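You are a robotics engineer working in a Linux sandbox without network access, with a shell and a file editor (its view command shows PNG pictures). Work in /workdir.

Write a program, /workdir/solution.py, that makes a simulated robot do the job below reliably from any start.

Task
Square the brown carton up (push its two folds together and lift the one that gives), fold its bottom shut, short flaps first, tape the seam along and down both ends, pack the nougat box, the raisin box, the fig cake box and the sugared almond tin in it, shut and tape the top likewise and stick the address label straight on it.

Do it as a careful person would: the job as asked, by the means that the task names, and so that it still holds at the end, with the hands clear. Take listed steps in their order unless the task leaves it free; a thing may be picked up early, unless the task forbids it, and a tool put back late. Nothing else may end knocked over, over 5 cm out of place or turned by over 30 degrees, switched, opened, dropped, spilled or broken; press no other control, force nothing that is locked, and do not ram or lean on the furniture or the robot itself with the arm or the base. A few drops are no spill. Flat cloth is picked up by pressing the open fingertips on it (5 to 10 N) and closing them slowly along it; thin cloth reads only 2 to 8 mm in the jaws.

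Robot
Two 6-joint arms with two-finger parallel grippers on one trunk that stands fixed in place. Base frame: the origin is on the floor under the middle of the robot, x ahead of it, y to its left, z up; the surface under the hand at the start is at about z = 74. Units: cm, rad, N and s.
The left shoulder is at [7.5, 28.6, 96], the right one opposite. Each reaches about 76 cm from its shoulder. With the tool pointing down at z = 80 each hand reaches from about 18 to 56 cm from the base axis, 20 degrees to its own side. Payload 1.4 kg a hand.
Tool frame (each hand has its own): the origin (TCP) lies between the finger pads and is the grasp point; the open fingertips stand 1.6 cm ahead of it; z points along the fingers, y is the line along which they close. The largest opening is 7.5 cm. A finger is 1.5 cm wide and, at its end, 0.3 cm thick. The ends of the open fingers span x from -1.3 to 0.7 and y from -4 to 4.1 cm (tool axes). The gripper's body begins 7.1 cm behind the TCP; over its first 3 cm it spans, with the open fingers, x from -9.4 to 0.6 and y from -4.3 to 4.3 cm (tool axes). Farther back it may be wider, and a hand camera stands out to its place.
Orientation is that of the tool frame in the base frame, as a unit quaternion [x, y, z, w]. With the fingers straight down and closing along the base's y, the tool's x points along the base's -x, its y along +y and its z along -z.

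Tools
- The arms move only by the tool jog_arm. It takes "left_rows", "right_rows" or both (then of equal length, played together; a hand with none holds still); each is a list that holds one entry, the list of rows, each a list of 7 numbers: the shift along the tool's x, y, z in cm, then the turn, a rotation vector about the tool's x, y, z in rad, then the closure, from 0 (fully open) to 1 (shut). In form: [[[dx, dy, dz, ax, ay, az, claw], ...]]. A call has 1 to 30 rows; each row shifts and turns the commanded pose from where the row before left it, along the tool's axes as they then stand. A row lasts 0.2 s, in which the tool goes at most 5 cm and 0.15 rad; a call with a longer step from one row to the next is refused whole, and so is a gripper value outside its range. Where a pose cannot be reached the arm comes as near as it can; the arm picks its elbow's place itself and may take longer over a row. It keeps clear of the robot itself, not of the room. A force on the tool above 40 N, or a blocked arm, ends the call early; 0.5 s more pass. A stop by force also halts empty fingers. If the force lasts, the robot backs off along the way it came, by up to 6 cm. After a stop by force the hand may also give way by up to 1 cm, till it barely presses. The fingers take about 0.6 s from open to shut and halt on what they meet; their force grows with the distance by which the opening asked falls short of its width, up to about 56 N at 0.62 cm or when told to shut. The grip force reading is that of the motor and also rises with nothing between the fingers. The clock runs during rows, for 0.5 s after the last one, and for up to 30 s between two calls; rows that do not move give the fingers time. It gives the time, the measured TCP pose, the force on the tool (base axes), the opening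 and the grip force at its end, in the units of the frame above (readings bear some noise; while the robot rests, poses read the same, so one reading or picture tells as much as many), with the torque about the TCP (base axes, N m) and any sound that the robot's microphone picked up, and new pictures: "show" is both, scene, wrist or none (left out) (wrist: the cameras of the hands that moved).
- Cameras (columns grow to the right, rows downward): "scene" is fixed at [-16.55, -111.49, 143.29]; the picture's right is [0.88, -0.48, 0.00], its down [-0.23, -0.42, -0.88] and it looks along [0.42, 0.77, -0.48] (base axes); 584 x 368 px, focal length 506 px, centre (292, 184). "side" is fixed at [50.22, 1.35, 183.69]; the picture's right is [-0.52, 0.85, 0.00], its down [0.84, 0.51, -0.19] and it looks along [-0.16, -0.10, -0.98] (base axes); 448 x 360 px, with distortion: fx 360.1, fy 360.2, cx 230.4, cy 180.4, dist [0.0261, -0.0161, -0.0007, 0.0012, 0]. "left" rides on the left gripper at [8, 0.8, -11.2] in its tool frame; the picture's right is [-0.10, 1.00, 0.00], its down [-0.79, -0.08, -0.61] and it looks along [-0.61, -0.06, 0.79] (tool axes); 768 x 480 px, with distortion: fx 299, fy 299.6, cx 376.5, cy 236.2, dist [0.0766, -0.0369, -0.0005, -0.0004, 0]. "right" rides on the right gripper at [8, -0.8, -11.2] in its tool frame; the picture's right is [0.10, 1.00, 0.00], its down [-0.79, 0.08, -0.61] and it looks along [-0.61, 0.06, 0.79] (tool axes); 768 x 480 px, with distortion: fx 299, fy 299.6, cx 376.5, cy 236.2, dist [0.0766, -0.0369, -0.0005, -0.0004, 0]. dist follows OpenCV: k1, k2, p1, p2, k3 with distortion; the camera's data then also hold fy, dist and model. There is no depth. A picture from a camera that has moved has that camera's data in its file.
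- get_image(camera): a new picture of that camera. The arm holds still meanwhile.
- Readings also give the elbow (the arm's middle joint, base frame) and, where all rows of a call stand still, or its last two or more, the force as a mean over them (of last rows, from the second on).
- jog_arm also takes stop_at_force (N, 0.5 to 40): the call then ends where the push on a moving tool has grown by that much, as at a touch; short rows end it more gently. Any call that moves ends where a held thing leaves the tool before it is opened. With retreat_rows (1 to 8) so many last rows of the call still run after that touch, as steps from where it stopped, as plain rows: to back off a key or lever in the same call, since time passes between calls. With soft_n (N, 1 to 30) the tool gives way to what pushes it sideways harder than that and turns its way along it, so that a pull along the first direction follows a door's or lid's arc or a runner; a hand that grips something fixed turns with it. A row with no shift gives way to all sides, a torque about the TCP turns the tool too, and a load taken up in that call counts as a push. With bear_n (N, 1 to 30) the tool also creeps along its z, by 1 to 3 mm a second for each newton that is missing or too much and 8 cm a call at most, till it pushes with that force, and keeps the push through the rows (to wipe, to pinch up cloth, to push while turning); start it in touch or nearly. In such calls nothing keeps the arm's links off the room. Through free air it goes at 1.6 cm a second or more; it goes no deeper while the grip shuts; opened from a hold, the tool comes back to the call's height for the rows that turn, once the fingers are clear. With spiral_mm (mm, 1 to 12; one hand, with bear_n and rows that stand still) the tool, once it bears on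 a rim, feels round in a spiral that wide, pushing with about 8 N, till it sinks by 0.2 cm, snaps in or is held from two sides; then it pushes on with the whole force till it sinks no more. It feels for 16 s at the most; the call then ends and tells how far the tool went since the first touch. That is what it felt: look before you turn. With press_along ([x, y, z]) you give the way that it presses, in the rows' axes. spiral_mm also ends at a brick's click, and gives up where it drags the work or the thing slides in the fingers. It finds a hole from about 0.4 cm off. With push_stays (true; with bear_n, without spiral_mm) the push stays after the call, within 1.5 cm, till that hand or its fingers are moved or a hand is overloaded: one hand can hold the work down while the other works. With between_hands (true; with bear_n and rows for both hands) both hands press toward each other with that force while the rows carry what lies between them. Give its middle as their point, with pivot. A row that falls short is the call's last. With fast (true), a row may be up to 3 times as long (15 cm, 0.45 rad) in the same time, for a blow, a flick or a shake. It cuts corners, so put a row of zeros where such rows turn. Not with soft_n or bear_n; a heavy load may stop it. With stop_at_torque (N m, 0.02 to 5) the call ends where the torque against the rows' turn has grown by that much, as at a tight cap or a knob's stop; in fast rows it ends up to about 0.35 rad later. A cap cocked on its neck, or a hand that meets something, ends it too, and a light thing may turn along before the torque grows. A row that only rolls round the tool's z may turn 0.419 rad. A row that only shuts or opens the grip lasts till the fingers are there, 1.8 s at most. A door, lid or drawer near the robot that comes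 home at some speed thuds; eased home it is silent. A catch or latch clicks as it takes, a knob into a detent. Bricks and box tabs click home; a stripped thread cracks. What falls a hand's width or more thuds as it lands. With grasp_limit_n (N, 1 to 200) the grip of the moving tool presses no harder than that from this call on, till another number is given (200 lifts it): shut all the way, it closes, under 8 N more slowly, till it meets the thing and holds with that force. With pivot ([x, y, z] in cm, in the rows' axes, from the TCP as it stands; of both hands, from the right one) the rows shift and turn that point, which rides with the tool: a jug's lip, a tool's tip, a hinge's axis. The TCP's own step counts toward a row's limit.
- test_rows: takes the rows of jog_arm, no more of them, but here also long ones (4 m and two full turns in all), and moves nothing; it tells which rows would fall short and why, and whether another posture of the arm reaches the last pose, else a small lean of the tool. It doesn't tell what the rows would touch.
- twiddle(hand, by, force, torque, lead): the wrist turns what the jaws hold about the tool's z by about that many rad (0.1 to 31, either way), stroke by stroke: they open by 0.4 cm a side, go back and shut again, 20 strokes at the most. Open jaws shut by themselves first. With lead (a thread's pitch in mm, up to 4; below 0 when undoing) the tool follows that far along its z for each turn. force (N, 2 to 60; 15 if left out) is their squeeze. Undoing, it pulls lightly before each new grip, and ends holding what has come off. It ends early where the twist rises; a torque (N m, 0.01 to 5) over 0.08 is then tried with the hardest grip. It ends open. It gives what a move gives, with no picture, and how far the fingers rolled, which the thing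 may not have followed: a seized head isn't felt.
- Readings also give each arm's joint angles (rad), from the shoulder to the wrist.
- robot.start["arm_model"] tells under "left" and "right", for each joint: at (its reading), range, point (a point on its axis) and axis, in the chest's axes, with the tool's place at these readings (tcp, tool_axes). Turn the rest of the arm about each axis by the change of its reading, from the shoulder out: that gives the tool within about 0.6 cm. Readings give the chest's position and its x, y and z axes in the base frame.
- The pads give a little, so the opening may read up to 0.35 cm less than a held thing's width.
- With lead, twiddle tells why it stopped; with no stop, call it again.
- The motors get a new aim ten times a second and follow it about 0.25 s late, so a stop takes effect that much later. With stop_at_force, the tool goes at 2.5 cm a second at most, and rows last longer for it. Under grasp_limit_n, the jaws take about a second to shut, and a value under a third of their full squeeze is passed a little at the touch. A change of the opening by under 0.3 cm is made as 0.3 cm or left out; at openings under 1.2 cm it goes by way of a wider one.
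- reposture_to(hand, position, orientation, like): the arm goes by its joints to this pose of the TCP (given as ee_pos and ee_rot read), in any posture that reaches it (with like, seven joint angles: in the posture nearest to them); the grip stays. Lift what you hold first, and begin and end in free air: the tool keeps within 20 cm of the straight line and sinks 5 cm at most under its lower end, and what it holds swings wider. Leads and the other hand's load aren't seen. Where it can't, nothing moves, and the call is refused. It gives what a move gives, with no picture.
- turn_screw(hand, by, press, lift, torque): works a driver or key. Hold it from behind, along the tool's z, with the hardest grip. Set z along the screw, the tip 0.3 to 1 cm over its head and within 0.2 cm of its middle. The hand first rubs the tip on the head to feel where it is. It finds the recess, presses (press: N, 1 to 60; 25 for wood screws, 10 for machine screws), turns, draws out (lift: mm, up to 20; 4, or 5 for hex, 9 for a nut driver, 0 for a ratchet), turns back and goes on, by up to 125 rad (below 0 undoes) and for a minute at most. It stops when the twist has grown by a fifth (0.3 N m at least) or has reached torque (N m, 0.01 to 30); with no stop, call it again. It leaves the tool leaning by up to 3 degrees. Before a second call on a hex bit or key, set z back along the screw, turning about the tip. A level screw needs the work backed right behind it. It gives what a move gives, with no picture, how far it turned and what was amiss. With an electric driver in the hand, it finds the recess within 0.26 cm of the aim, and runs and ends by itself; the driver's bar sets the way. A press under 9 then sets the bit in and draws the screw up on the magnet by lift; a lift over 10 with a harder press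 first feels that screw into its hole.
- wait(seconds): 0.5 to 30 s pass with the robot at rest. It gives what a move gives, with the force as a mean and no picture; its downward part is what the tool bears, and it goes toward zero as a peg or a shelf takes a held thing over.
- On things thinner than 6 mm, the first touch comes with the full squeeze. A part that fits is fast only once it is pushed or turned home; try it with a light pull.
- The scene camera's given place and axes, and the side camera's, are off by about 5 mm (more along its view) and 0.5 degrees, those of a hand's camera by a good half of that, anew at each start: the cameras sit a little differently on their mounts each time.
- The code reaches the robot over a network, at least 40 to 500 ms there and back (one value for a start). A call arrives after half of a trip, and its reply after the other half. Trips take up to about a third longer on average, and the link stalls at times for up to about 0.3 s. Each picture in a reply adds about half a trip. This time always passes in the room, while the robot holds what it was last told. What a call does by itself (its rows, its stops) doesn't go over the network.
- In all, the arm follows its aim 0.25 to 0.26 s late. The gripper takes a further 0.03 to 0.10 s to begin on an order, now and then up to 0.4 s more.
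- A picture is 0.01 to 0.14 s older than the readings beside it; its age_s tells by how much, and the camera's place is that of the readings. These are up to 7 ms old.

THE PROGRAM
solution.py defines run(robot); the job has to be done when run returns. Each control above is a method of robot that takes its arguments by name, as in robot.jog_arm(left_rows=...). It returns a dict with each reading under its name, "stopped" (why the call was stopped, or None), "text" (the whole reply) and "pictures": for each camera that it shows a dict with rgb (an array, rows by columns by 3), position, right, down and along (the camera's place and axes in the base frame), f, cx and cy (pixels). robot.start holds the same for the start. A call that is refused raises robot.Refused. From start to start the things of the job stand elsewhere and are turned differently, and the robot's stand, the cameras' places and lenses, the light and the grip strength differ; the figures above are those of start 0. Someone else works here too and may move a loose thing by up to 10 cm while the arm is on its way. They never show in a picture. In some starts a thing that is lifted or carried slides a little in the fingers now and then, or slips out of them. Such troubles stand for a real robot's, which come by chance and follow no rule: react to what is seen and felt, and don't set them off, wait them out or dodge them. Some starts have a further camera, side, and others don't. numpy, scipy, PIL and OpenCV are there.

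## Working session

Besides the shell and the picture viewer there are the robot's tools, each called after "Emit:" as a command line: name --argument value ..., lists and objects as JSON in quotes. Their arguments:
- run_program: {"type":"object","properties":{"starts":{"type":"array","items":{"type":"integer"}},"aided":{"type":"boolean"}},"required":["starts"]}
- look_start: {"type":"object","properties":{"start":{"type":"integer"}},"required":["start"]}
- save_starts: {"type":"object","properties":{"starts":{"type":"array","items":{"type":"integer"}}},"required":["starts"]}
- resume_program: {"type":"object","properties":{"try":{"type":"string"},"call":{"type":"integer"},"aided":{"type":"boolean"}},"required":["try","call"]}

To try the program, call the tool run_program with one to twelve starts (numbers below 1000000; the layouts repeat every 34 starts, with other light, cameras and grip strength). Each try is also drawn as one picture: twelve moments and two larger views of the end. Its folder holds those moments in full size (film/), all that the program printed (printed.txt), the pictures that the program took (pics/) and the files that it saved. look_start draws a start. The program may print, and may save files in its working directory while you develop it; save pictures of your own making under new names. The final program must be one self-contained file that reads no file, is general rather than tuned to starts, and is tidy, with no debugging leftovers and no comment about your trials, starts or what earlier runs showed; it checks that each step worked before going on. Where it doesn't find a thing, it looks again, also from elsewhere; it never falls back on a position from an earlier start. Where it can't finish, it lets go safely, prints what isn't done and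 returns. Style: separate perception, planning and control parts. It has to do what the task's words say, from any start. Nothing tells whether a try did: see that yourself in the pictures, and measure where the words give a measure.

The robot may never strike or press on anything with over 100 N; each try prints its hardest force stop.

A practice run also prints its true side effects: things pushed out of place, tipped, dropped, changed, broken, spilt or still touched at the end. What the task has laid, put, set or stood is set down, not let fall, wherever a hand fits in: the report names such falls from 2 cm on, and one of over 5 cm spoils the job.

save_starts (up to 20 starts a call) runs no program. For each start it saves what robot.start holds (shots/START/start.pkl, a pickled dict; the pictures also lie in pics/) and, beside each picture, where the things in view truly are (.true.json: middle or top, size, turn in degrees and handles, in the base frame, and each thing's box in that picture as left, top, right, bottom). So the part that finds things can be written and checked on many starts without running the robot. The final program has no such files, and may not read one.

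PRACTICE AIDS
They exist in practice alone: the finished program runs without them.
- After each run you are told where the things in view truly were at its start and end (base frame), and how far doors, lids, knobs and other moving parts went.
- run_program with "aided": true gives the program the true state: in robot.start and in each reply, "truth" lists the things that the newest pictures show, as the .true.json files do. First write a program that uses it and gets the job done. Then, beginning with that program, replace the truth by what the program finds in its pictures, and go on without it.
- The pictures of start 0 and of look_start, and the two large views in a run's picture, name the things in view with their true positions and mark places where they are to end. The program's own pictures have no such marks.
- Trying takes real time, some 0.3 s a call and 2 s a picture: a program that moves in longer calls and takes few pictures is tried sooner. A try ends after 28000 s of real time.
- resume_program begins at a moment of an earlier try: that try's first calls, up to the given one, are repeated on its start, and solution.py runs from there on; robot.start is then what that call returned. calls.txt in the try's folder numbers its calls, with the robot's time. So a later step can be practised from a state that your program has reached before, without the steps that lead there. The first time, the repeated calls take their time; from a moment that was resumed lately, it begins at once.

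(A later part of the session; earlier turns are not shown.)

```bash
cd /workdir && sed -n 1,400p src/g_plans.py
```

```text
# ======================================================================================================================
# Planning: the stances of each step, and where on the table they have room
# ======================================================================================================================
EDGE, FINGER_ROOM = vec(0.5, 0, 1.6), 3.6


def footprint(place, length=LENGTH + 2 * BOARD, width=WIDTH + 2 * BOARD):
    """The room over a rectangle on the table."""
    return Block(place, (length, width, 200))


def shortfall(have, need, scale):
    return np.maximum(need - np.ravel(have), 0) / scale


class Plan:
    """A step at a place of the carton (x along it). FREE: the numbers that it may choose, with usual value and leeway."""
    FREE = {}
    OPENING, SPARE, APART, OVERHANG, LEFTMOST = 3.0, 2.4, 3.2, 0.0, 19.0
    thing, lack = 'carton', 0.0

    def __init__(self, place=None, **given):
        self.place = place
        vars(self).update({name: usual for name, (usual, _) in self.FREE.items()}, **given)

    def at(self, place):
        moved = copy.copy(self)
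        moved.place = place
        return moved

    def follow(self, world):
        """Takes over where the thing is now believed to be."""
        self.place = world.place(self.thing)

    def stances(self):
        """Key stances, each a pose or push for one hand or both."""
        return []

    def footprints(self):
        """The room that the carton takes up in this step."""
        return [footprint(self.place)]

    def own(self, hand):
        return hand_balls(self.OPENING)

    def obstacles(self, world):
        return world.blocks(self.thing, *GOODS)

    def wants(self, world):
        """What the stances lack in reach and room; 1 is a slight lack, 4 is none left."""
        stances, blocks, wants, led = self.stances(), self.obstacles(world), [], {}
        for hand in HANDS:
            poses = {i: stance[hand] for i, stance in enumerate(stances) if hand in stance}
            if poses:
                room = Room(world, hand, self.own(hand), blocks)
                q, margins = map(np.array, zip(*map(room.posture, poses.values())))
                led[hand] = dict(zip(poses, q + [strain(hand, pose) for pose in poses.values()]))
                centres, radii = room.balls(q)
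                wants += [shortfall(margins, 0.16, 0.04), shortfall(room.trunk_gaps(np.array(list(led[hand].values()))), 1.5, 0.5),
                          shortfall((distances(blocks, centres).min(-1) - radii).min(1), self.SPARE, self.SPARE / 4),
                          shortfall((centres[..., 2] - TABLE - radii)[:, 19:].min(1), 1.2, 0.3)]
        pairs = [i for i, stance in enumerate(stances) if len(stance) == 2]
        if pairs:
            wants.append(shortfall(arms_apart(*(np.array([led[hand][i] for i in pairs]) for hand in HANDS)), self.APART, 0.6))
        return np.concatenate(wants + [self.crowding(world)])

    def crowding(self, world):
        """What the carton lacks in room among the things, within the table's edges and beside the place for the goods."""
        if not self.footprints():
            return np.zeros(0)
        low = rim(world.blocks('carton', *GOODS))
        low = low[low[:, 2] < TABLE + 9]
        return shortfall([(block.distance(low).min() - 2.4, world.spare(rim([block])).min() + self.OVERHANG,
                           (self.LEFTMOST - rim([block])[:, 1].max()) / 4) for block in self.footprints()], 0, 0.6)

    def taken(self, world):
        """Balls (x, y, z, radius) that the arms take up in this step."""
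        balls = []
        for hand, pose in (item for stance in self.stances() for item in stance.items()):
            room = Room(world, hand, self.own(hand))
            centres, radii = room.balls(room.posture(pose)[0])
            balls.append(np.c_[centres[0], radii])
        return np.vstack(balls)


def tune(world, plans, leeway=()):
    """Sets the plans' free numbers and, given a leeway, their common place (x, y, yaw); gives the worst lack left."""
    free = [(plan, name, *values) for plan in plans for name, values in plan.FREE.items()]
    first, moves = plans[0].place, len(leeway)
    place_of = lambda steps: on_table(*(vec(*first.p[:2], first.yaw) + steps * leeway))

    def residuals(steps):
        for (plan, name, usual, spread), step in zip(free, steps[moves:]):
            setattr(plan, name, usual + spread * step)
        for plan in plans if moves else ():
            plan.place = place_of(steps[:3])
        return np.concatenate([steps] + [plan.wants(world) for plan in plans])

    starts = np.zeros((1, moves + len(free)))
    if moves and residuals(starts[0]).max() > 2:
        grid = np.array([(x, y, turn) for x in np.arange(-1.2, 1.3, 0.4) for y in np.arange(-2.8, 2.9, 0.35) for turn in (-2, -1, 0, 1)])
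        crowded = np.array([max(plan.at(place_of(at)).crowding(world).max() for plan in plans) for at in grid])
        grid = grid[crowded < crowded.min() + 3]
        starts = np.pad(grid[np.random.default_rng(0).permutation(len(grid))[:80]], ((0, 0), (0, len(free))))
        starts = starts[np.argsort([norm(residuals(steps)) for steps in starts])]
    found = []
    while len(starts) and len(found) < 5:
        steps = starts[0]
        starts = starts[norm(starts - steps) > 1.1]
        if len(steps):
            steps = optimize.least_squares(residuals, steps, bounds=(-3, 3), ftol=1e-2, xtol=1e-2, max_nfev=25).x
        found.append(steps)
        if residuals(steps)[len(steps):].max() < 0.8:
            break
    steps = min(found, key=lambda steps: norm(residuals(steps)))
    plans[0].lack = residuals(steps)[len(steps):].max()
    return plans[0].lack


def best_of(world, plans, enough=0.3):
    """The first of the plans that lacks next to nothing, else the one that lacks least."""
    tried = []
    for plan in plans:
        plan.lack = plan.wants(world).max()
        if plan.lack < enough:
            return plan
        tried.append(plan)
    return min(tried, key=lambda plan: plan.lack)


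def suits(world, plan, near=(0.8, 0.05)):
    """Whether the carton stands about as well for the plan where it is as at the plan's place."""
    place = world.place('carton')
    return (place.gap(plan.place) < vec(*near)).all() or tune(world, [plan.at(place)]) < max(1.5, plan.lack + 0.6)


class Moving(Plan):
    """A thing goes over the table from start to the place, in a bow where it needs one."""
    FREE = dict(bow_x=(0, 3), bow_y=(0, 3), bow_turn=(0, 0.1))
    SIZE, OVERHANG = (LENGTH + 2 * BOARD, WIDTH + 2 * BOARD), 2.0
    shares, turning = np.linspace(0, 1, 9)[1:-1], True

    def pose(self, share):
        """The thing at that share of its way."""
        bow, turn = 4 * share * (1 - share), wrap(self.place.yaw - self.start.yaw) * self.turning
        x, y, _ = self.start.toward(self.place, share).p + bow * vec(self.bow_x, self.bow_y, 0)
        return on_table(x, y, self.start.yaw + turn * (share + bow * self.bow_turn))

    def follow(self, world):
        self.start = world.place(self.thing)

    def footprints(self):
        return [footprint(self.pose(share), *self.SIZE) for share in self.shares if 0 < share < 1]


class Sliding(Moving):
    """Fingertips press on the flat carton, at the given points of it, and slide it; one hand alone does not turn it."""
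    OPENING, OVERHANG = 0.0, 7.0
    SIZE, PRESS = (24.6, 37.4), 5.0
    points = {}

    def pressing(self, share, z=0.7, force=0.0):
        stance = {}
        for hand, point in self.points.items():
            side, at = (1 if hand == 'left' else -1), self.pose(share) @ vec(*point, z)
            out, way = at - ARM_BASE[hand], self.pose(share + 0.02) @ vec(*point, z) - at
            own = vec(-0.25, 0.3 * side, 1.6)
            R = rot(Z, heading(out)) @ rot(Y, -np.interp(norm(out[:2]), (44, 68), (22, 54))) @ down(-90 * side)
            stance[hand] = Push(tip_at(at, R, own), force * (0.35 * unit(way) - Z), own)
        return stance

    def stances(self):
        return [self.pressing(share, 0.7, self.PRESS) for share in self.shares] if self.points else []

    def stroke(self, world):
        """The plan for the points under which the carton gets farthest, with the shares of the way that it gets."""
        ring = [vec(x, y) for x in (-9, 0, 9) for y in (-15, -7, 7, 15) if x or abs(y) > 7]
        leftward = lambda point: (self.start.R[:2, :2] @ point)[1]
        options = [dict(left=point, right=-point) for point in sorted(ring, key=leftward, reverse=True) if leftward(point) > 0]
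        options += [{hand: vec(0, 0)} for hand in HANDS]
        worst, turn, strokes = max(tune(world, [self]) + 0.5, 3.0), abs(wrap(self.place.yaw - self.start.yaw)), []
        for points in options:
            stroke, gone, lacks = copy.copy(self), [], []
            stroke.points, stroke.turning = points, len(points) == 2
            for share in np.linspace(0, 1, 9):
                stroke.shares = [share]
                tips = np.array([push @ push.own for push in stroke.pressing(share).values()])
                lacks.append(np.r_[stroke.wants(world), shortfall(world.spare(tips), 3, 0.5)].max())
                if lacks[-1] > worst:
                    break
                gone.append(share)
            stroke.shares = gone
            if len(gone) > 1:
                useful = len(points) == 2 or norm(self.place.p - self.start.p) > 2.5
                strokes.append((gone[-1] * (1 if len(points) == 2 else 0.4 if turn > 3 else 1.1) * useful - 0.02 * max(lacks[:len(gone)]), stroke))
        return max(strokes, key=lambda scored: scored[0])[1] if strokes else None


class Squaring(Plan):
    """The left fingers pin a flap of the flat carton's lower side; the right ones push the right fold in and lift it."""
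    FREE = dict(rim_tilt=(55, 3), pin_tilt=(42, 3), lift_tilt=(8, 7), left_tilt=(69, 3), right_tilt=(69, 3))
    OPENING, AJAR = 0.0, 10
    # The wall's angle; then the pushes toward the hinge and across the wall, the radius, the fingers' lean and their x.
    CRACK = np.array([(0, 3.5, 0, 15.2, 28, -4), (5, 3.5, 1, 15.2, 30, -4), (25, 3, 1, 15.2, 36, -4), (44, 2, 1, 15.0, 42, -4),
                      (62, 1.2, 1.3, 14.6, 46, -4)])
    LIFT = np.array([(5, 0, 0, 14.6, 32, -4), (13, 1.5, 1, 14.1, 42, -4), (25, 1, 1, 13.8, 54, -4), (45, 0.5, 1, 13.4, 60, -3),
                     (65, 0, 1, 12.7, 60, 0.5), (87, 0, 1, 11.7, 54, 4), (138, 0, 1, 11.7, 34, 4)])
    RIM_TIP, LOWER_TIP, LEFT_TIP, RIGHT_TIP = (vec(-0.25, y, 1.6) for y in (FULL_GAP / 2, -FULL_GAP / 2, 0.3, -0.3))

    @property
    def fold(self):
        """On the table under the lower side's right fold, at the bottom flaps' hinge."""
        return self.place @ Pose((-HEIGHT / 2, -3.5, 0))

    def follow(self, world):
        super().follow(world)
        self.opened = 90 - next(iter(world.rest('carton')), 88)

    def rim(self, x, z):
        """The open jaws' lower finger, which is thin enough for the rim that the lower flap shows beyond the upper one."""
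        return self.fold @ tip_at((x, 20, z), rot(Y, -self.rim_tilt) @ down(90), self.RIM_TIP)

    def pin(self, x, z):
        return self.fold @ tip_at((x, 9, z), rot(Y, -self.pin_tilt) @ down(-90), self.LEFT_TIP)

    def raising(self, table, own, angle, force, flat):
        """That point of the right hand with the wall raised so far; flat is the y and z at which it meets the flat fold."""
        inward, across, radius, lean, x = (np.interp(angle, table[:, 0], column) for column in table.T[1:])
        c, s = cos_sin(angle)
        pose = self.fold @ tip_at((x, flat[0] + 15.2 - radius * c, flat[1] + radius * s), rot(X, lean) @ down(0, self.lift_tilt), own)
        return Push(pose, force * self.fold.R @ (vec(0, s, c) * across + vec(0, c, -s) * inward), own)

    def crack(self, angle, force=0.0, flat=(-15.3, 0.3)):
        """The pad of the open jaws' lower finger on the fold."""
        return self.raising(self.CRACK, self.LOWER_TIP, angle, force, flat)

    def lift(self, angle, force=1.0, flat=(-15.3, 0.3)):
        """The shut fingers under the wall."""
        return self.raising(self.LIFT, self.RIGHT_TIP, angle, force, flat)

    def under(self, angle):
        """The shut fingers beside the wall that stands so far up."""
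        return self.lift(max(min(angle, 87) - 9, 5), 0, (-17.2, 0.3))

    def stances(self):
        pinned = Push(self.pin(-6, 0.7), -9 * Z, self.LEFT_TIP)
        sequel = Upending(start=self.fold @ Pose((HEIGHT / 2 + 0.8, LENGTH / 2, 0)), left_tilt=self.left_tilt, right_tilt=self.right_tilt)
        return [dict(left=self.rim(-9.5, 0.2), right=self.crack(0, 0, (-17.5, 0.3))), dict(left=self.rim(-7, 0.2), right=self.crack(56, 1)),
                dict(left=self.pin(-9, 1.5), right=self.under(22)), *sequel.first_stances(),
                *(dict(left=pinned, right=self.lift(angle)) for angle in (25, 45, 87, 138))]

    def footprints(self):
        return [footprint(self.place @ Pose((0.2, 3.9, 0)), 23, 42.8), footprint(self.fold @ Pose((-9, 12, 0)), 3, 8)]


class Upending(Plan):
    """Both hands pinch the side flaps of the lying carton (at start, x away from its mouth) and roll it onto its far end."""
    FREE = dict(left_tilt=(69, 3), right_tilt=(69, 3), left_retilt=(60, 6), right_retilt=(60, 4), bow_x=(0, 3), bow_y=(0, 3))
    HALF, DEPTH, GRIP, LEAN, TURN = SHORT_WALL, 22.3, 6.2, 0, -90
    OPENING = 3.4

    @property
    def mouth(self):
        return self.start @ Pose(X * -10)

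    @property
    def end(self):
        return self.place.spun(self.TURN) @ Pose(X * (self.GRIP + self.HALF - LONG_WALL - SHORT_WALL + BOARD / 2))

    def under(self, turn):
        """On the table between the hands, with the carton rolled so far."""
        share = np.interp(turn, (0, 50, 90), (0, 0.5, 1))
        return self.mouth.toward(self.end, share).shifted(4 * share * (1 - share) * vec(self.bow_x, self.bow_y, 0)) if turn else self.mouth

    def rolled(self, turn, second, lift=0.0, back=0.0):
        """The hands with the carton rolled so far, in their first grip or in their second, which they take at 50 degrees."""
        (c, s), under = cos_sin(turn), self.under(turn)
        tilts = (self.left_retilt + 50, self.right_retilt + 50) if second else (self.left_tilt, self.right_tilt)
        return {hand: (under @ tip_at((0, side * self.HALF, self.DEPTH * s + self.GRIP * c + lift),
                                      rot(Y, turn - tilt) @ rot(X, -side * self.LEAN) @ down())).ahead(-back)
                for hand, side, tilt in zip(HANDS, (1, -1), tilts)}

    def follow(self, world):
        shear = math.radians(world.rest('carton')[0])
        self.start = world.place('carton') @ Pose((0.8, WIDTH / 2 - (self.GRIP - BOARD) * math.tan(shear), 0))

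    def bringings(self, lying, start):
        """Plans for drawing the carton, by one side flap, from where it is lying to a better start."""
        grips = [lying.inv() @ self.mouth @ tip_at((0, side * self.HALF, self.GRIP), down(0, tilt)) for tilt in (62, 70) for side in (1, -1)]
        return (Bringing(start @ self.start.inv() @ lying, start=lying, hand=hand, grip=grip) for hand in HANDS for grip in grips)

    def first_stances(self):
        return [self.rolled(0, False, 0, 3.6)]

    def stances(self):
        return [*self.first_stances(), self.rolled(50, False), self.rolled(50, True), self.rolled(90, True, 1), self.rolled(90, True, 0, 5)]

    def footprints(self):
        """Also the room of what is low of the carton on its way."""
        swept = []
        for turn in (20, 35, 50, 60, 70, 80):
            c, s = cos_sin(turn)
            edge, before, beyond = self.DEPTH * c - self.GRIP * s, min(7 * c / s, 12), min(7 * s / c, 2 * (LONG_WALL + SHORT_WALL - self.HALF) * s)
            swept.append(footprint(self.under(turn) @ Pose(X * (edge + (beyond - before) / 2)), before + beyond, 2 * self.HALF + BOARD))
        return [footprint(self.place), *swept]


class Righting(Upending):
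    """The same for the carton that lies on a short wall with its bottom shut."""
    FREE = dict(Upending.FREE, left_tilt=(60, 4), right_tilt=(60, 4))
    HALF, DEPTH, GRIP, LEAN, TURN = LONG_WALL, 15.2, 11.0, 9, 0

    def follow(self, world):
        self.start = world.place('carton')


class Bringing(Moving):
    """One hand pinches a flap of the open carton and draws the carton along."""
    OPENING = 5.0

    @classmethod
    def options(cls, world, place, hinge):
        course, angles = Moving(place, start=world.place('carton')), world.rest('carton')[1:]
        tune(world, [course])
        flaps = [Pose().spun(90 * flap - 90) @ Pose((0, (SHORT_WALL, LONG_WALL)[flap % 2], hinge), rot(X, angles[flap]))
                 for flap in (1, 3, 0, 2) if angles[flap] < max(30, min(angles) + 1)]
        return (cls(**vars(course), hand=hand, grip=flap @ tip_at(Z * 4.8, down(roll, tilt)))
                for tilt in (15, 30, 0, 45) for flap in flaps for hand in HANDS[::-1] for roll in (0, 180))

    def way(self):
        return [self.pose(share).shifted(Z * 0.35) @ self.grip for share in np.linspace(0, 1, 8)]

    def stances(self):
        way = self.way()
        return [{self.hand: pose} for pose in (way[0].ahead(-5), *way, way[-1].ahead(-5))]


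class Drawing(Bringing):
    """The right hand draws the tape gun (at start) to the place by the end of its handle."""
    OPENING, SPARE = 6.5, 1.0
    thing, hand = 'gun', 'right'

    @classmethod
    def options(cls, place, start):
        return (cls(place, start=start, grip=GUN_ROLLER @ gun_grip(tilt, -25.5)) for tilt in (45, 38, 52))

    def footprints(self):
        return []


class Folding(Plan):
    """Stances on the upper flaps, whose hinges are at the given height. Flaps 0 to 3 are those at +x, +y, -x and -y."""
    BENT = 24

    @property
    def across(self):
        return self.place.spun(-90)

    def long_pinch(self, flap, angle, lead=0.0, up=0.0):
        """The right hand's pinch on the end of a long flap that is bent in so far."""
        side = flap - 2
        tilt = 75 if flap == 3 and self.hinge == BOTTOM_UP else 68
        hinge = self.across @ Pose((LONG_WALL * side, -8.9 if flap == 3 else -7.8, self.hinge), rot(Y, -angle * side))
        return hinge @ tip_at((0, 0, 4.3 + up), rot(Y, -lead * side) @ down(90, tilt))

    def leaving(self, flap):
        """The way of the opened fingers off a long flap that has sprung back."""
        return [self.long_pinch(flap, 41, 0, 1.5).ahead(-2), self.long_pinch(flap, 40, 0, 4.5).ahead(-3.6)]

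    def pair(self, frame, half, hinge, x, orientations, angle, force, out, up):
        """Both hands' open jaws on the backs of the flaps at the frame's left and right, which are folded so far.
        The fingers' ends roll from one corner to the other, since slipping would drag the carton."""
        (c, s), rolled = cos_sin(angle), 1.5 * ramp(angle, 30, 60)
        own, radius = vec(rolled - 1, 0, 1.6), 6.4 - rolled
        point = lambda side: (x, side * (half + out - radius * s + 0.2 * c), hinge + up + radius * c + 0.2 * s)
        force = force * ramp(angle, 25, 50)
        return {hand: Push(frame @ tip_at(point(side), R, own), frame.R @ vec(0, -side * c, -s) * force, own)
                for hand, side, R in zip(HANDS, (1, -1), orientations)}


class Tucking(Folding):
    """With the carton across: the short flaps are creased and folded, and the near long flap is bent over them."""
    FREE = dict(crease_tilt=(36, 6), left_lean=(22, 7), right_lean=(3, 7), left_tilt=(36, 5), hold_lean=(10, 6))
    creasers = {0: 'left', 2: 'left'}

    def short_pinch(self, flap, angle, back=0.0):
        side = 1 - flap
        hinge = self.across @ Pose((1.8, SHORT_WALL * side, self.hinge - HINGE_DROP), rot(X, angle * side))
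        return (hinge @ tip_at((0, 0, 4.8), down(0, self.crease_tilt))).ahead(-back)

    def shorts(self, angle, force=0.0, out=0.0, up=0.0):
        orientations = rot(Y, -self.left_lean) @ down(-90, self.left_tilt), rot(Y, -self.right_lean) @ down(90, 45)
        return self.pair(self.across, SHORT_WALL, self.hinge - HINGE_DROP, 0, orientations, angle, force, out, up)

    def hold(self, x, y, z, lean=0.0):
        """The left fingers' slanted edge laid over both short flaps."""
        return self.across @ tip_at((x, y, self.hinge + z), rot(Y, -self.hold_lean - lean) @ rot(X, -44) @ down(90), vec(-1, 0, 1.6))
```

```bash
cd /workdir && sed -n 400,770p src/g_plans.py
```

```text
    def stances(self):
        return [*({hand: self.short_pinch(flap, *at)} for flap, hand in self.creasers.items() for at in ((0, 5.8), (0, 0), (52, 0))),
                self.shorts(22, 0, 4.5, 1), self.shorts(55, 3.1), self.shorts(120, 3.1),
                dict(left=self.hold(2.5, 14, 5, 15), right=self.long_pinch(1, 0)), dict(left=self.hold(3, -6, 4.5)),
                dict(left=Push(self.hold(3.2, -6, -1.2), -2.5 * Z), right=self.long_pinch(1, 38, 2)),
                *(dict(right=self.long_pinch(*at).ahead(-back)) for at, back in (((1, 0), 6.5), ((1, 70, 2), 0), ((3, 0, 6), 6.5), ((3, 0), 0)))]


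def gun_grip(tilt, along):
    """The right hand's pose on the gun's handle, from the roller."""
    c, s = cos_sin(tilt)
    return Pose((along, HANDLE_Y, -0.4), aim(vec(s, 0, -c), vec(-1, 0, -1)))


class Sealing(Folding):
    """With the carton lengthwise: the second long flap is bent, both are folded and held, and the tape is rolled on."""
    FREE = dict(lean=(20, 6), weigh_tilt=(48, 3), weigh_x=(-6.5, 0.6), weigh_yaw=(-14, 6), grip_tilt=(30, 6), grip_along=(-18.6, 1.0),
                shift=(7, 3), side_lean=(40, 5))
    ROLLER, HALFWAY, WEIGHT, APART = 1.25, 3.0, 15.0, 4.6
    END = SHORT_WALL + BOARD / 2 + ROLLER
    GUN_BALLS = np.array([(0, 0, 1.5, 1.7), (0, 0, -1.5, 1.7), (-4, 2, 0, 3.5), (-10.1, 5.7, 0, 6.2), (-20, 3, 0, 2), (-26.5, 3, 0, 2.3)])
    held = None

    @property
    def grip(self):
        return self.held or gun_grip(self.grip_tilt, self.grip_along)

    def follow(self, world):
        super().follow(world)
        self.held = (world.place('gun') @ GUN_ROLLER).inv() if 'gun' in world.held else None

    @property
    def pushed(self):
        return self.at(self.place @ Pose(X * self.shift))

    @property
    def leg(self):
        """How far the roller goes down an end wall; the top's tape keeps to the wall's upper half."""
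        return 4.3 if self.hinge == TOP_UP else 5.3

    @property
    def drag(self):
        """What it takes to slide the carton, which is packed once its top is up."""
        return 2.8 if self.hinge == TOP_UP else 0.6

    def longs(self, angle, force=0.0, out=0.0, up=0.0):
        orientations = [rot(Y, -self.lean) @ down(-90 * side, 47) for side in (1, -1)]
        return self.pair(self.place, LONG_WALL, self.hinge, -2, orientations, angle, force, out, up)

    def weigh(self, z, force=0.0, back=0.0, aside=0.0):
        """The left hand's open jaws astride the seam, near its near end."""
        pose = self.place @ tip_at((self.weigh_x - back, aside, self.hinge + z), down(self.weigh_yaw, self.weigh_tilt), EDGE)
        return Push(pose, -Z * force, EDGE)

    def release(self):
        return [self.weigh(1), self.weigh(2.5, 0, 2.5), self.weigh(4, 0, 3, 13)]

    def side_hold(self, z, force=0.0):
        """The left fingertips' outer side, which grips well, on the lid beside the tape; it also pulls against the roller."""
        R, own = rot(Z, -74) @ rot(Y, -self.side_lean) @ down(90), vec(-0.25, 0.3, 1.6)
        return Push(self.place @ tip_at((-4.5, 4.4, self.hinge + z), R, own), self.place.R @ vec(-0.2, 0, -1) * force, own)

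    def roller(self, x, z, slope, ahead=0.0, press=0.0):
        """The right hand with the gun's roller over the seam, z above the lid, and the handle so far from upright."""
        c, s = cos_sin(slope)
        frame = Pose((x, 0, self.hinge + 0.2 + z), np.column_stack([(s, 0, -c), (c, 0, s), -Y]))
        return Push(self.place @ frame @ self.grip, self.place.R @ vec(ahead, 0, -press), self.grip.inv().p)

    def gun_fetches(self, place):
        """Plans for taking the gun from the place, and from ever nearer ones at which it points more away from the arm."""
        outward = unit((place.p - ARM_BASE['right']) * (1, 1, 0))
        turn = wrap(heading(outward) - place.yaw)
        return (Fetching(place.shifted(-outward * by).spun(np.clip(turn, -4 * by, 4 * by)), thing='gun', hand='right',
                         grip=GUN_ROLLER @ self.grip) for by in (0, 2, 3, 4, 5, 6, 8, 10))

    def gun_load(self):
        return np.c_[self.grip.inv() @ self.GUN_BALLS[:, :3], self.GUN_BALLS[:, 3]]

    def stances(self):
        end, pushed, weigh = self.END, self.pushed, self.weigh(0.2, self.WEIGHT)
        hold, slid, halfway = pushed.side_hold(0.2, self.WEIGHT), self.at(self.place @ Pose(X * -0.4)), self.roller(self.HALFWAY, self.ROLLER, 17, 0, 6)
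        return [dict(right=self.long_pinch(3, 0)), dict(right=self.long_pinch(3, 70, 2)), dict(right=self.leaving(3)[-1]),
                self.longs(22, 0, 4.5, 1), self.longs(60, 6), self.longs(84, 6), dict(left=self.weigh(7)),
                dict(left=weigh, right=self.roller(end + 1.0, -self.leg, 10)),
                dict(left=weigh, right=self.roller(end, -self.leg, 10, -4.5)), dict(left=weigh, right=self.roller(end - 2.7, self.ROLLER, 33, 0, 4)),
                *(dict(left=pose, right=halfway) for pose in (weigh, *self.release()[:2])),
                dict(left=self.release()[2], right=slid.roller(2 - end, self.ROLLER, 42, 0, 5)),
                dict(right=slid.roller(-end - 0.5, -1.6, 43)), dict(left=hold, right=pushed.roller(-end - 1, -2, 55)),
                dict(left=hold, right=pushed.roller(-end, -self.leg, 55, 6)), dict(left=hold, right=pushed.roller(-end - 3.8, -self.leg, 35)),
                *self.sequel(pushed.place @ Pose(X * 1.0)).first_stances()]

    def footprints(self):
        return [footprint(self.place), footprint(self.pushed.place @ Pose(X * 1.5))]

    def obstacles(self, world):
        return world.blocks('carton', 'gun', *GOODS)

    def wants(self, world):
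        balls = hand_balls(FULL_GAP)
        centres = GUN_ROLLER @ self.grip @ balls[:, :3]
        off_reel = (gun_blocks(Pose())[0].distance(centres) - balls[:, 3]).min() if not self.held else 1
        return np.r_[super().wants(world), shortfall(centres[-1, 2], 3.6, 0.3), shortfall(off_reel, 0.3, 0.15)]


class Toppling(Plan):
    """The open jaws' outer pads squeeze the upturned carton (at start) near its near end and lift it; it swings onto its far wall."""
    FREE = dict(first_tilt=(68, 4), last_tilt=(20, 7))
    OPENING = FULL_GAP
    INSET, GRIP = 3.0, 12.5
    RADIUS = math.hypot(2 * SHORT_WALL + BOARD - INSET, GRIP)

    @classmethod
    def starting(cls, start):
        return cls(start=start)

    def follow(self, world):
        self.start = world.place('carton')

    def hands(self, frame, share, out=0.0, force=0.0, back=0.0):
        R = rot(Y, -self.first_tilt - (self.last_tilt - self.first_tilt) * share)
        stance = {}
        for hand, side in zip(HANDS, (1, -1)):
            own = vec(-0.25, 3.75 * side, 1.5)
            pose = frame @ tip_at(Y * side * (LONG_WALL + BOARD / 2 + out), R @ rot(X, -42 * side) @ down(), own)
            stance[hand] = Push(pose.ahead(-back), -frame.R[:, 1] * side * force, own)
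        return stance

    def taking(self, *how):
        return self.hands(self.start @ Pose((self.INSET - SHORT_WALL - BOARD / 2, 0, self.GRIP)), 0, *how)

    def hanging(self, share, ahead, z, *how):
        """On the way to, or at, the place where the carton is to lie."""
        under = (self.start @ Pose(X * (self.INSET - SHORT_WALL - BOARD / 2))).toward(self.place @ Pose(X * (ahead - 1.3)), share)
        return self.hands(under.shifted(Z * z), share, *how)

    def lifting(self, share, force):
        return self.hanging(share, 2 - self.GRIP, self.GRIP + (self.RADIUS + 2 - self.GRIP) * share, 0, force)

    def lowering(self, share, *how):
        """On an arc about the far flap's end, which touches the table first and stays there."""
        ahead = (2 - self.GRIP) * (1 - share)
        return self.hanging(1, ahead, math.sqrt(self.RADIUS ** 2 - (ahead + self.GRIP) ** 2) + 0.3, *how)

    def first_stances(self):
        return [self.taking(0.8, 0, 5), self.taking(0, 6)]

    def stances(self):
        sequel = Righting(start=self.place @ Pose(X * -2.8))
        return [*self.first_stances(), self.lifting(0.5, 6), self.lifting(1, 6), self.lowering(1, 0, 6), self.lowering(1, 1, 0, 6),
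                *sequel.first_stances()]

    def footprints(self):
        return [footprint(self.place @ Pose(X * -2), 22)]


def label_pinch(x, z, yaw, roll, tilt=68):
    return tip_at((x, 0, z), down(yaw, tilt) @ rot(Z, roll))


class Peeling(Plan):
    """The left hand pinches the end of the label that sticks out of the feeder, and lifts it off."""
    FREE = dict(tilt=(68, 6), yaw=(0, 8), back=(1.0, 0.25))
    thing = 'feeder'

    def pinch(self, back=0.0, up=0.0):
        return self.place @ label_pinch(1.6 - LABEL[0] / 2 - back, FEEDER_HEIGHT + up, self.yaw, self.roll, self.tilt)

    def way(self):
        return [self.pinch(back * self.back, up) for back, up in ((0.6, 1), (2.1, 3.5), (4.1, 7.5), (7.1, 11.5))]

    def stances(self):
        return [dict(left=pose) for pose in (self.pinch(5.5, 1), self.pinch(), *self.way())]

    def obstacles(self, world):
        return world.blocks('feeder')

    def footprints(self):
        return []


class Labelling(Plan):
    """The left hand lays the label on the shut carton's left flap; the right fingers pin it and sweep it flat."""
    FREE = dict(sweep_yaw=(55, 10))
    SPOT = Pose((0, 3.0, TOP_UP + 0.25))
    yaw, roll = 0.0, 90

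    def lay(self, x, z):
        return self.place @ self.SPOT @ label_pinch(x, z, self.yaw, self.roll)

    def sweep(self, x, z, force=0.0, aside=0.0):
        return Push(self.place @ self.SPOT @ tip_at((x, -aside, z), down(self.sweep_yaw, 42), EDGE), -Z * force, EDGE)

    def stances(self):
        return [dict(left=self.lay(-2.6, 8), right=self.sweep(4, 4, 0, 9)), dict(left=self.lay(-4.3, 0.9), right=self.sweep(3.5, 0, 5)),
                dict(left=self.lay(-9.9, 3.5), right=self.sweep(0, 0, 5)), dict(right=self.sweep(-5, 0, 5))]

    first_stances = stances


def goods_grip(ware, along, tilt):
    """The left hand's pose on one of the goods, from its foot."""
    depth = 2.4 if ware.round else 3.6 if ware.rolls else 2.1
    return tip_at((along, 0, max(0.9, ware.size[2] - depth)), down(0, tilt))


def goods_load(ware, grip):
    length, width, height = ware.size
    return np.array([(*(grip.inv() @ vec(x, 0, height / 2)), math.hypot(width, height) / 2 + 0.3)
                     for x in vec(-1, 0, 1) * (length - width) / 2])


def claim(world, name):
    """The room that one of the goods needs for the fingers that take it."""
    length, width, _ = world.shapes[name].size
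    size = (width + 6, width + 6, 50) if world.shapes[name].round else (length + 3, width + 2 * FINGER_ROOM, 50)
    return Block(world.place(name), size)


class Fetching(Plan):
    """A hand takes a thing from the place, or sets it down there; grip is its pose from the thing."""
    OPENING, SPARE = FULL_GAP, 1.0
    hand, twist = 'left', Pose()

    @classmethod
    def options(cls, world, thing, grips):
        """For each grip and each turn that leaves the thing alike; last, a little askew, so that the jaws turn the thing."""
        place, alike = world.place(thing), world.shapes[thing].round
        facing = heading(place.p - ARM_BASE['left']) - place.yaw
        spins = sorted(range(0, 360, 15 if alike else 180), key=lambda spin: abs(wrap(spin - facing)))
        for skew, grip, spin in itertools.product((0,) if alike else (0, 15, -15), grips, spins):
            twist = Pose().spun(spin) @ Pose(X * grip.p[0]).spun(skew) @ Pose(X * -grip.p[0])
            yield cls(place @ twist, thing=thing, grip=grip, twist=twist)

    @property
    def pose(self):
        return self.place @ self.grip

    @property
    def hover(self):
        return self.pose.shifted(Z * 3).ahead(-4)

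    def follow(self, world):
        self.place = world.place(self.thing) @ self.twist

    def stances(self):
        return [{self.hand: pose} for pose in (self.pose, self.hover, self.pose.shifted(Z * 7))]

    def obstacles(self, world):
        return world.blocks(self.thing)

    def footprints(self):
        return []


class Packing(Plan):
    """The left hand sets the goods side by side on the carton's floor."""
    # For each, in packing order: its x, y and lean as it is let go, and the grip's place along it and tilt.
    SLOTS = {'nougat box': (-3.5, -4.0, -15, 0.8, -13), 'fig cake box': (-4.7, 1.7, -4, 0.6, -18),
             'raisin box': (4.7, 1.7, -5, 0.6, -17), TIN: (6.2, -3.9, -14, 0, -24)}
    OPENING, SWING = 6.0, 14
    held = {}

    def follow(self, world):
        super().follow(world)
        self.held = {name: world.place(name).inv() for name in world.held if world.swing(name) <= self.SWING}

    def grip(self, name):
        return self.held.get(name) or goods_grip(GOODS[name], *self.SLOTS[name][3:])

    def way(self, name):
        """The thing's foot, from above the flaps down to its slot."""
        x, y, lean = self.SLOTS[name][:3]
        side = -1.5 + 0.35 * (y + 1.5) + lean * 0.07
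        steps = [(-2.5, 22.3, -22), (-2.5, 19.3, -22), (side - 0.5, 12, min(lean, -10)), (side + 0.3, 8.5, min(lean, -5)),
                 (y, 4.2 if name == TIN else 3.6, lean), (y, 0.5, lean)]
        return [self.place @ Pose((x, y, z + abs(cos_sin(lean)[1]) * 2.6), rot(X, lean) @ rot(Z, 180 * (x > 0))) for y, z, lean in steps]

    def above(self, name):
        return self.way(name)[0] @ self.grip(name)

    def floor(self):
        """Points all over the carton's inside, about as high as the goods."""
        return self.place @ np.array([(x, y, 3.0) for x in np.arange(-10, 10.1) for y in np.arange(-6.5, 6.6)])

    def stances(self):
        return [dict(left=foot @ self.grip(name)) for name in self.SLOTS for foot in self.way(name)[1:]]


class Schedule:
    """The plans of all the steps, each at the place where it has most room, and the part of the table that they need."""

    def __init__(self, world):
        def placed(leeway, *plans):
            tune(world, plans, vec(*leeway))
            return plans[0]

        self.square = placed((8, 10, 12), Squaring(on_table(49.5, -9, 0)))
        self.upend = Upending(start=self.square.fold @ Pose((HEIGHT / 2 + 0.8, LENGTH / 2, 0)))
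        self.tuck = {BOTTOM_UP: placed((5, 5, 8), Tucking(on_table(41.5, -3.5, 64), hinge=BOTTOM_UP), self.upend),
                     TOP_UP: placed((5, 5, 8), Tucking(on_table(41.5, -3.5, 64), hinge=TOP_UP))}
        self.seal = {BOTTOM_UP: placed((5, 6, 10), Sealing(on_table(46, -11, 0), hinge=BOTTOM_UP, sequel=Toppling.starting)),
                     TOP_UP: placed((5, 6, 10), Sealing(on_table(47, -12, 0), hinge=TOP_UP, sequel=Labelling))}
        self.topple = placed((5, 6, 10), Toppling(on_table(51, -4, 0), start=self.seal[BOTTOM_UP].pushed.place @ Pose(X)))
        self.right = placed((5, 6, 10), Righting(on_table(44, -4, 10), start=self.topple.place))
        self.pack = placed((6, 8, 12), Packing(on_table(40, -2.5, 55)))
        self.slide = placed((), Sliding(self.square.place, start=world.place('carton')))
        plans = [self.square, self.upend, *self.tuck.values(), *self.seal.values(), self.topple, self.right, self.pack]
        moves = [(self.right, self.pack), (self.pack, self.tuck[TOP_UP])] + [(self.tuck[hinge], self.seal[hinge]) for hinge in self.tuck]
        moves = [placed((), Moving(b.place, start=a.place, shares=(0.25, 0.5, 0.75))) for a, b in moves]
        self.footprints = [block for plan in plans + moves + [self.slide] for block in plan.footprints()]
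        balls = np.vstack([plan.taken(world) for plan in plans])
        self.balls = balls[balls[:, 2] - balls[:, 3] < TABLE + 9]

    def room(self, points):
        """From the points to what the carton and the arms will take up."""
        arms = spatial.distance.cdist(points.reshape(-1, 3), self.balls[:, :3]) - self.balls[:, 3]
        return np.minimum(distances(self.footprints, points).min(-1), arms.min(1).reshape(points.shape[:-1]))

    def packing_grip(self, world, name):
        return best_of(world, Fetching.options(world, name, [goods_grip(world.shapes[name], *Packing.SLOTS[name][3:])]))

    def in_the_way(self, world, name):
        return self.room(rim(world.blocks_of(name))).min() < 2.0

    def parking(self, world, name, for_long):
        """The plan for setting the thing in the hand down at a free place, if possible one from which it can be packed."""
        grip, later = world.place(name).inv(), copy.deepcopy(world)
        if for_long:
            later.expect('carton', self.pack.place, shape=partial(standing_carton, TOP_UP), rest=np.zeros(5))
        best = None
        for lack, spot in self.spots(world, name, math.degrees(math.acos(-grip.R[2, 2])), for_long):
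            if best and best.lack < lack + 0.3:
                break
            put = Fetching(spot, thing=name, grip=grip)
            later.expect(name, spot, rest=())
            again = min(self.packing_grip(later, name).lack, 4 if for_long else 99)
            put.lack = max(lack, put.wants(world).max(), again * (0.35 if for_long else 1))
            best = put if not best or put.lack < best.lack else best
        return best

    def spots(self, world, name, tilt, for_long):
        """Places for a thing that is held with that tilt, with what they lack: the best, and those toward the corner, first."""
        grid = np.stack(np.meshgrid(np.arange(20, 66.0), np.arange(2, 62.0), np.arange(-90, 91, 30)), -1).reshape(-1, 3)
        out = grid[:, :2] - ARM_BASE['left'][:2]
        reach, askew = norm(out), abs(np.degrees(np.arctan2(out[:, 1], out[:, 0])) - grid[:, 2])
        fits = (reach > 24 + 0.2 * tilt) & (reach < 45 + 0.4 * tilt) & (askew < 95 - 1.2 * tilt)
        places = [on_table(*spot) for spot in grid[fits]]
        lacks = np.concatenate([self.cramped(world, name, places[i:i + 200], for_long) for i in range(0, len(places), 200)])
        lacks = np.maximum(lacks, np.clip(reach[fits] - 44, 0, 1.2))
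        order = np.argsort(lacks + (grid[fits] @ vec(1, -1, 0) * for_long + askew[fits] / 10) / 200)
        return [(lacks[i], places[i]) for i in order[:200]]

    def cramped(self, world, name, places, for_long):
        """What the thing, and the fingers at it, lack in room at each of the places."""
        length, width, height = world.shapes[name].size
        outline = np.array([(u * length / 2, v * width / 2, 1) for u in np.linspace(-1, 1, 5) for v in (-1, 0, 1)])
        fingers = np.array([(x, v * (width / 2 + FINGER_ROOM), 1) for x in (-2.5, 0, 2.5) for v in (-1, 1)])
        outline, fingers = (np.array([place @ points for place in places]) for points in (outline, fingers))
        others = world.blocks(name, 'carton') if for_long else world.blocks(name)
        lacks = [(1.5 - world.spare(outline).min(1)) / 0.5, (2 - distances(others, outline).min((1, 2))) / 0.5,
                 -distances(others, fingers).min((1, 2)) / 0.4]
        lacks += [-claim(world, thing).distance(outline).min(1) / 0.4 for thing in GOODS if thing in world.shapes and thing != name]
        if for_long:
            lacks.append((3 - self.room(outline + Z * (height - 1)).min(1)) / 0.7)
        return np.max(lacks, 0)
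```

```bash
cd /workdir && ls runs | tail -15; d=runs/123_start25; ls $d | grep -v '^c[0-9]\|^fit' | head -30; ls $d/pics | wc -l; ls $d/pics | head -5; head -c 1500 $d/calls.txt; cat dev/x_job.py; cat tools/build.py
```

```text
121_start61
121_start68
122_start7
123_start102
123_start110
123_start25
123_start28
123_start29
123_start30
123_start31
123_start32
123_start41
123_start55
123_start72
123_start87
calls.txt
film
film.png
log.pkl
pics
printed.txt
solution.py
states.pkl
trace.txt
420
000_left.json
000_left.png
000_right.json
000_right.png
000_scene.json
1 7.6 s jog_arm
2 7.7 s get_image
3 9.4 s jog_arm
4 9.5 s get_image
5 13.3 s jog_arm
6 13.4 s get_image
7 17.1 s jog_arm
8 17.3 s get_image
9 20.7 s jog_arm
10 20.9 s get_image
11 24.1 s jog_arm
12 24.3 s get_image
13 27.9 s jog_arm
14 28.0 s get_image
15 31.7 s jog_arm
16 31.9 s get_image
17 35.5 s jog_arm
18 35.6 s get_image
19 38.9 s jog_arm
20 39.1 s get_image
21 39.6 s get_image
22 39.9 s get_image
23 62.0 s jog_arm
24 62.2 s get_image
25 62.5 s get_image
26 62.8 s get_image
27 64.2 s jog_arm
28 65.3 s jog_arm
29 66.4 s jog_arm
30 68.1 s jog_arm
31 69.2 s jog_arm
32 70.2 s jog_arm
33 71.9 s jog_arm
34 73.0 s jog_arm
35 74.1 s jog_arm
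36 78.0 s jog_arm
37 79.8 s jog_arm
38 84.2 s jog_arm
39 85.9 s jog_arm
40 87.0 s jog_arm
41 88.7 s jog_arm
42 89.7 s jog_arm
43 91.4 s jog_arm
44 93.3 s jog_arm
45 98.5 s jog_arm
46 98.7 s get_image
47 99.1 s get_image
48 99.4 s get_image
49 101.0 s jog_arm
50 102.7 s jog_arm
51 105.5 s jog_arm
52 109.0 s jog_arm
53 110.3 s jog_arm
54 110.5 s get_image
55 110.8 s get_image
56 111.2 s get_image
57 111.5 s get_image
58 114.8 s jog_arm
59 115.0 s get_image
60 115.3 s get_image
61 115.6 s get_image
62 117.0 s jog_arm
63 118.0 s jog_arm
64 119.1 s jog_arm
65 120.8 s jog_arm
66 122.5 s jog_arm
67 126.3 s jog_arm
68 128.2 s jog_arm
69 133.3 s jog_arm
70 134.9 s jog_arm
71 136.7 s jog_arm
72 137.7 s jog_arm
73 139.4 s jog_arm
74 141.3 s jog_arm
75 148.6 s jog_arm
76 148.7 s get_image
77 149.1 s get_image
78 149.4 s get_image
79 150.8 s jog_arm
80 1STOP = None
REPLAN = 0
PATIENCE = 1
TROUBLES = [0]
_back_off = Skill.back_off
def _dback(self):
    TROUBLES[0] += 1
    say('RETRY after', str(sys.exc_info()[1]))
    if TROUBLES[0] > PATIENCE: raise SystemError('out of patience')
    return _back_off(self)
Skill.back_off = _dback
def run(robot):
    job = Job(robot); _truths(robot.start)
    since = restore(job)
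    if since and int(since) > 0:
        S = job.taping.schedule
        for p in [*vars(S).values(), *S.seal.values(), *S.tuck.values()]:
            if isinstance(p, Plan):
                for k, (usual, _) in p.FREE.items(): vars(p).setdefault(k, usual)
    if since and REPLAN:
        S = job.taping.schedule
        for hinge, x, sequel in ((BOTTOM_UP, 45, Toppling.starting), (TOP_UP, 47, Labelling))[(int(since) > 8) + (int(since) > 22):]:
            S.seal[hinge] = Sealing(on_table(x, -12, 0), hinge=hinge, sequel=sequel); tune(job.world, [S.seal[hinge]], vec(5, 6, 10))
        if int(since) <= 12:
            S.topple = Toppling(on_table(51, -4, 0), start=S.seal[BOTTOM_UP].pushed.place @ Pose(X)); tune(job.world, [S.topple], vec(5, 6, 10))
            S.right = Righting(on_table(44, -4, 10), start=S.topple.place); tune(job.world, [S.right], vec(5, 6, 10))
    try:
        for i, (words, action) in enumerate(job.steps()):
            if since and i < int(since): continue
            if i == STOP: break
            mark(job, str(i)); say('>>', words)
            action()
        else:
            print('Done.')
    except Exception as e:
        say('END', i, words, repr(e)[:200], ' '.join('%s:%d' % (f.name, f.lineno) for f in traceback.extract_tb(e.__traceback__)[-5:]), loud=True)
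    mark(job, 'end' if i != STOP else str(i))
#!/usr/bin/env python3
# build.py final | dev/x.py [run:mark | run_start:mark ...] [NAME=value ...]  -> solution.py
import sys,pickle,base64,zlib,glob
src=''.join(open(f).read() for f in sorted(glob.glob('/workdir/src/[a-z]_*.py')))
if sys.argv[1]!='final':
    res,extra=[],''
    for a in sys.argv[2:]:
        if '=' in a: extra+=a+'\n'; continue
        r,m=a.split(':'); r=(r.split('_')+['*'])[:2]
        d=glob.glob('/workdir/runs/%03d_start%s'%(int(r[0]),r[1]))[0]
        s=pickle.load(open(d+'/states.pkl','rb'))[m]
        L=[x for x in pickle.load(open(d+'/log.pkl','rb')) if x['call']<=s['call'] and 'left_ee_pos' in x]
        if 'key' not in s: s['key']=(L[-1]['time'],L[-1]['left_ee_pos'],L[-1]['right_ee_pos'])
        res.append(s); print('resume',d.split('/')[-1],s['call'])
    src+=open('/workdir/dev/dbg.py').read()+'\nRESUME = %r\n'%base64.b64encode(zlib.compress(pickle.dumps(res))).decode()+open(sys.argv[1]).read()+extra
compile(src,'solution.py','exec'); open('/workdir/solution.py','w').write(src); print(len(src.splitlines()),'lines')
```

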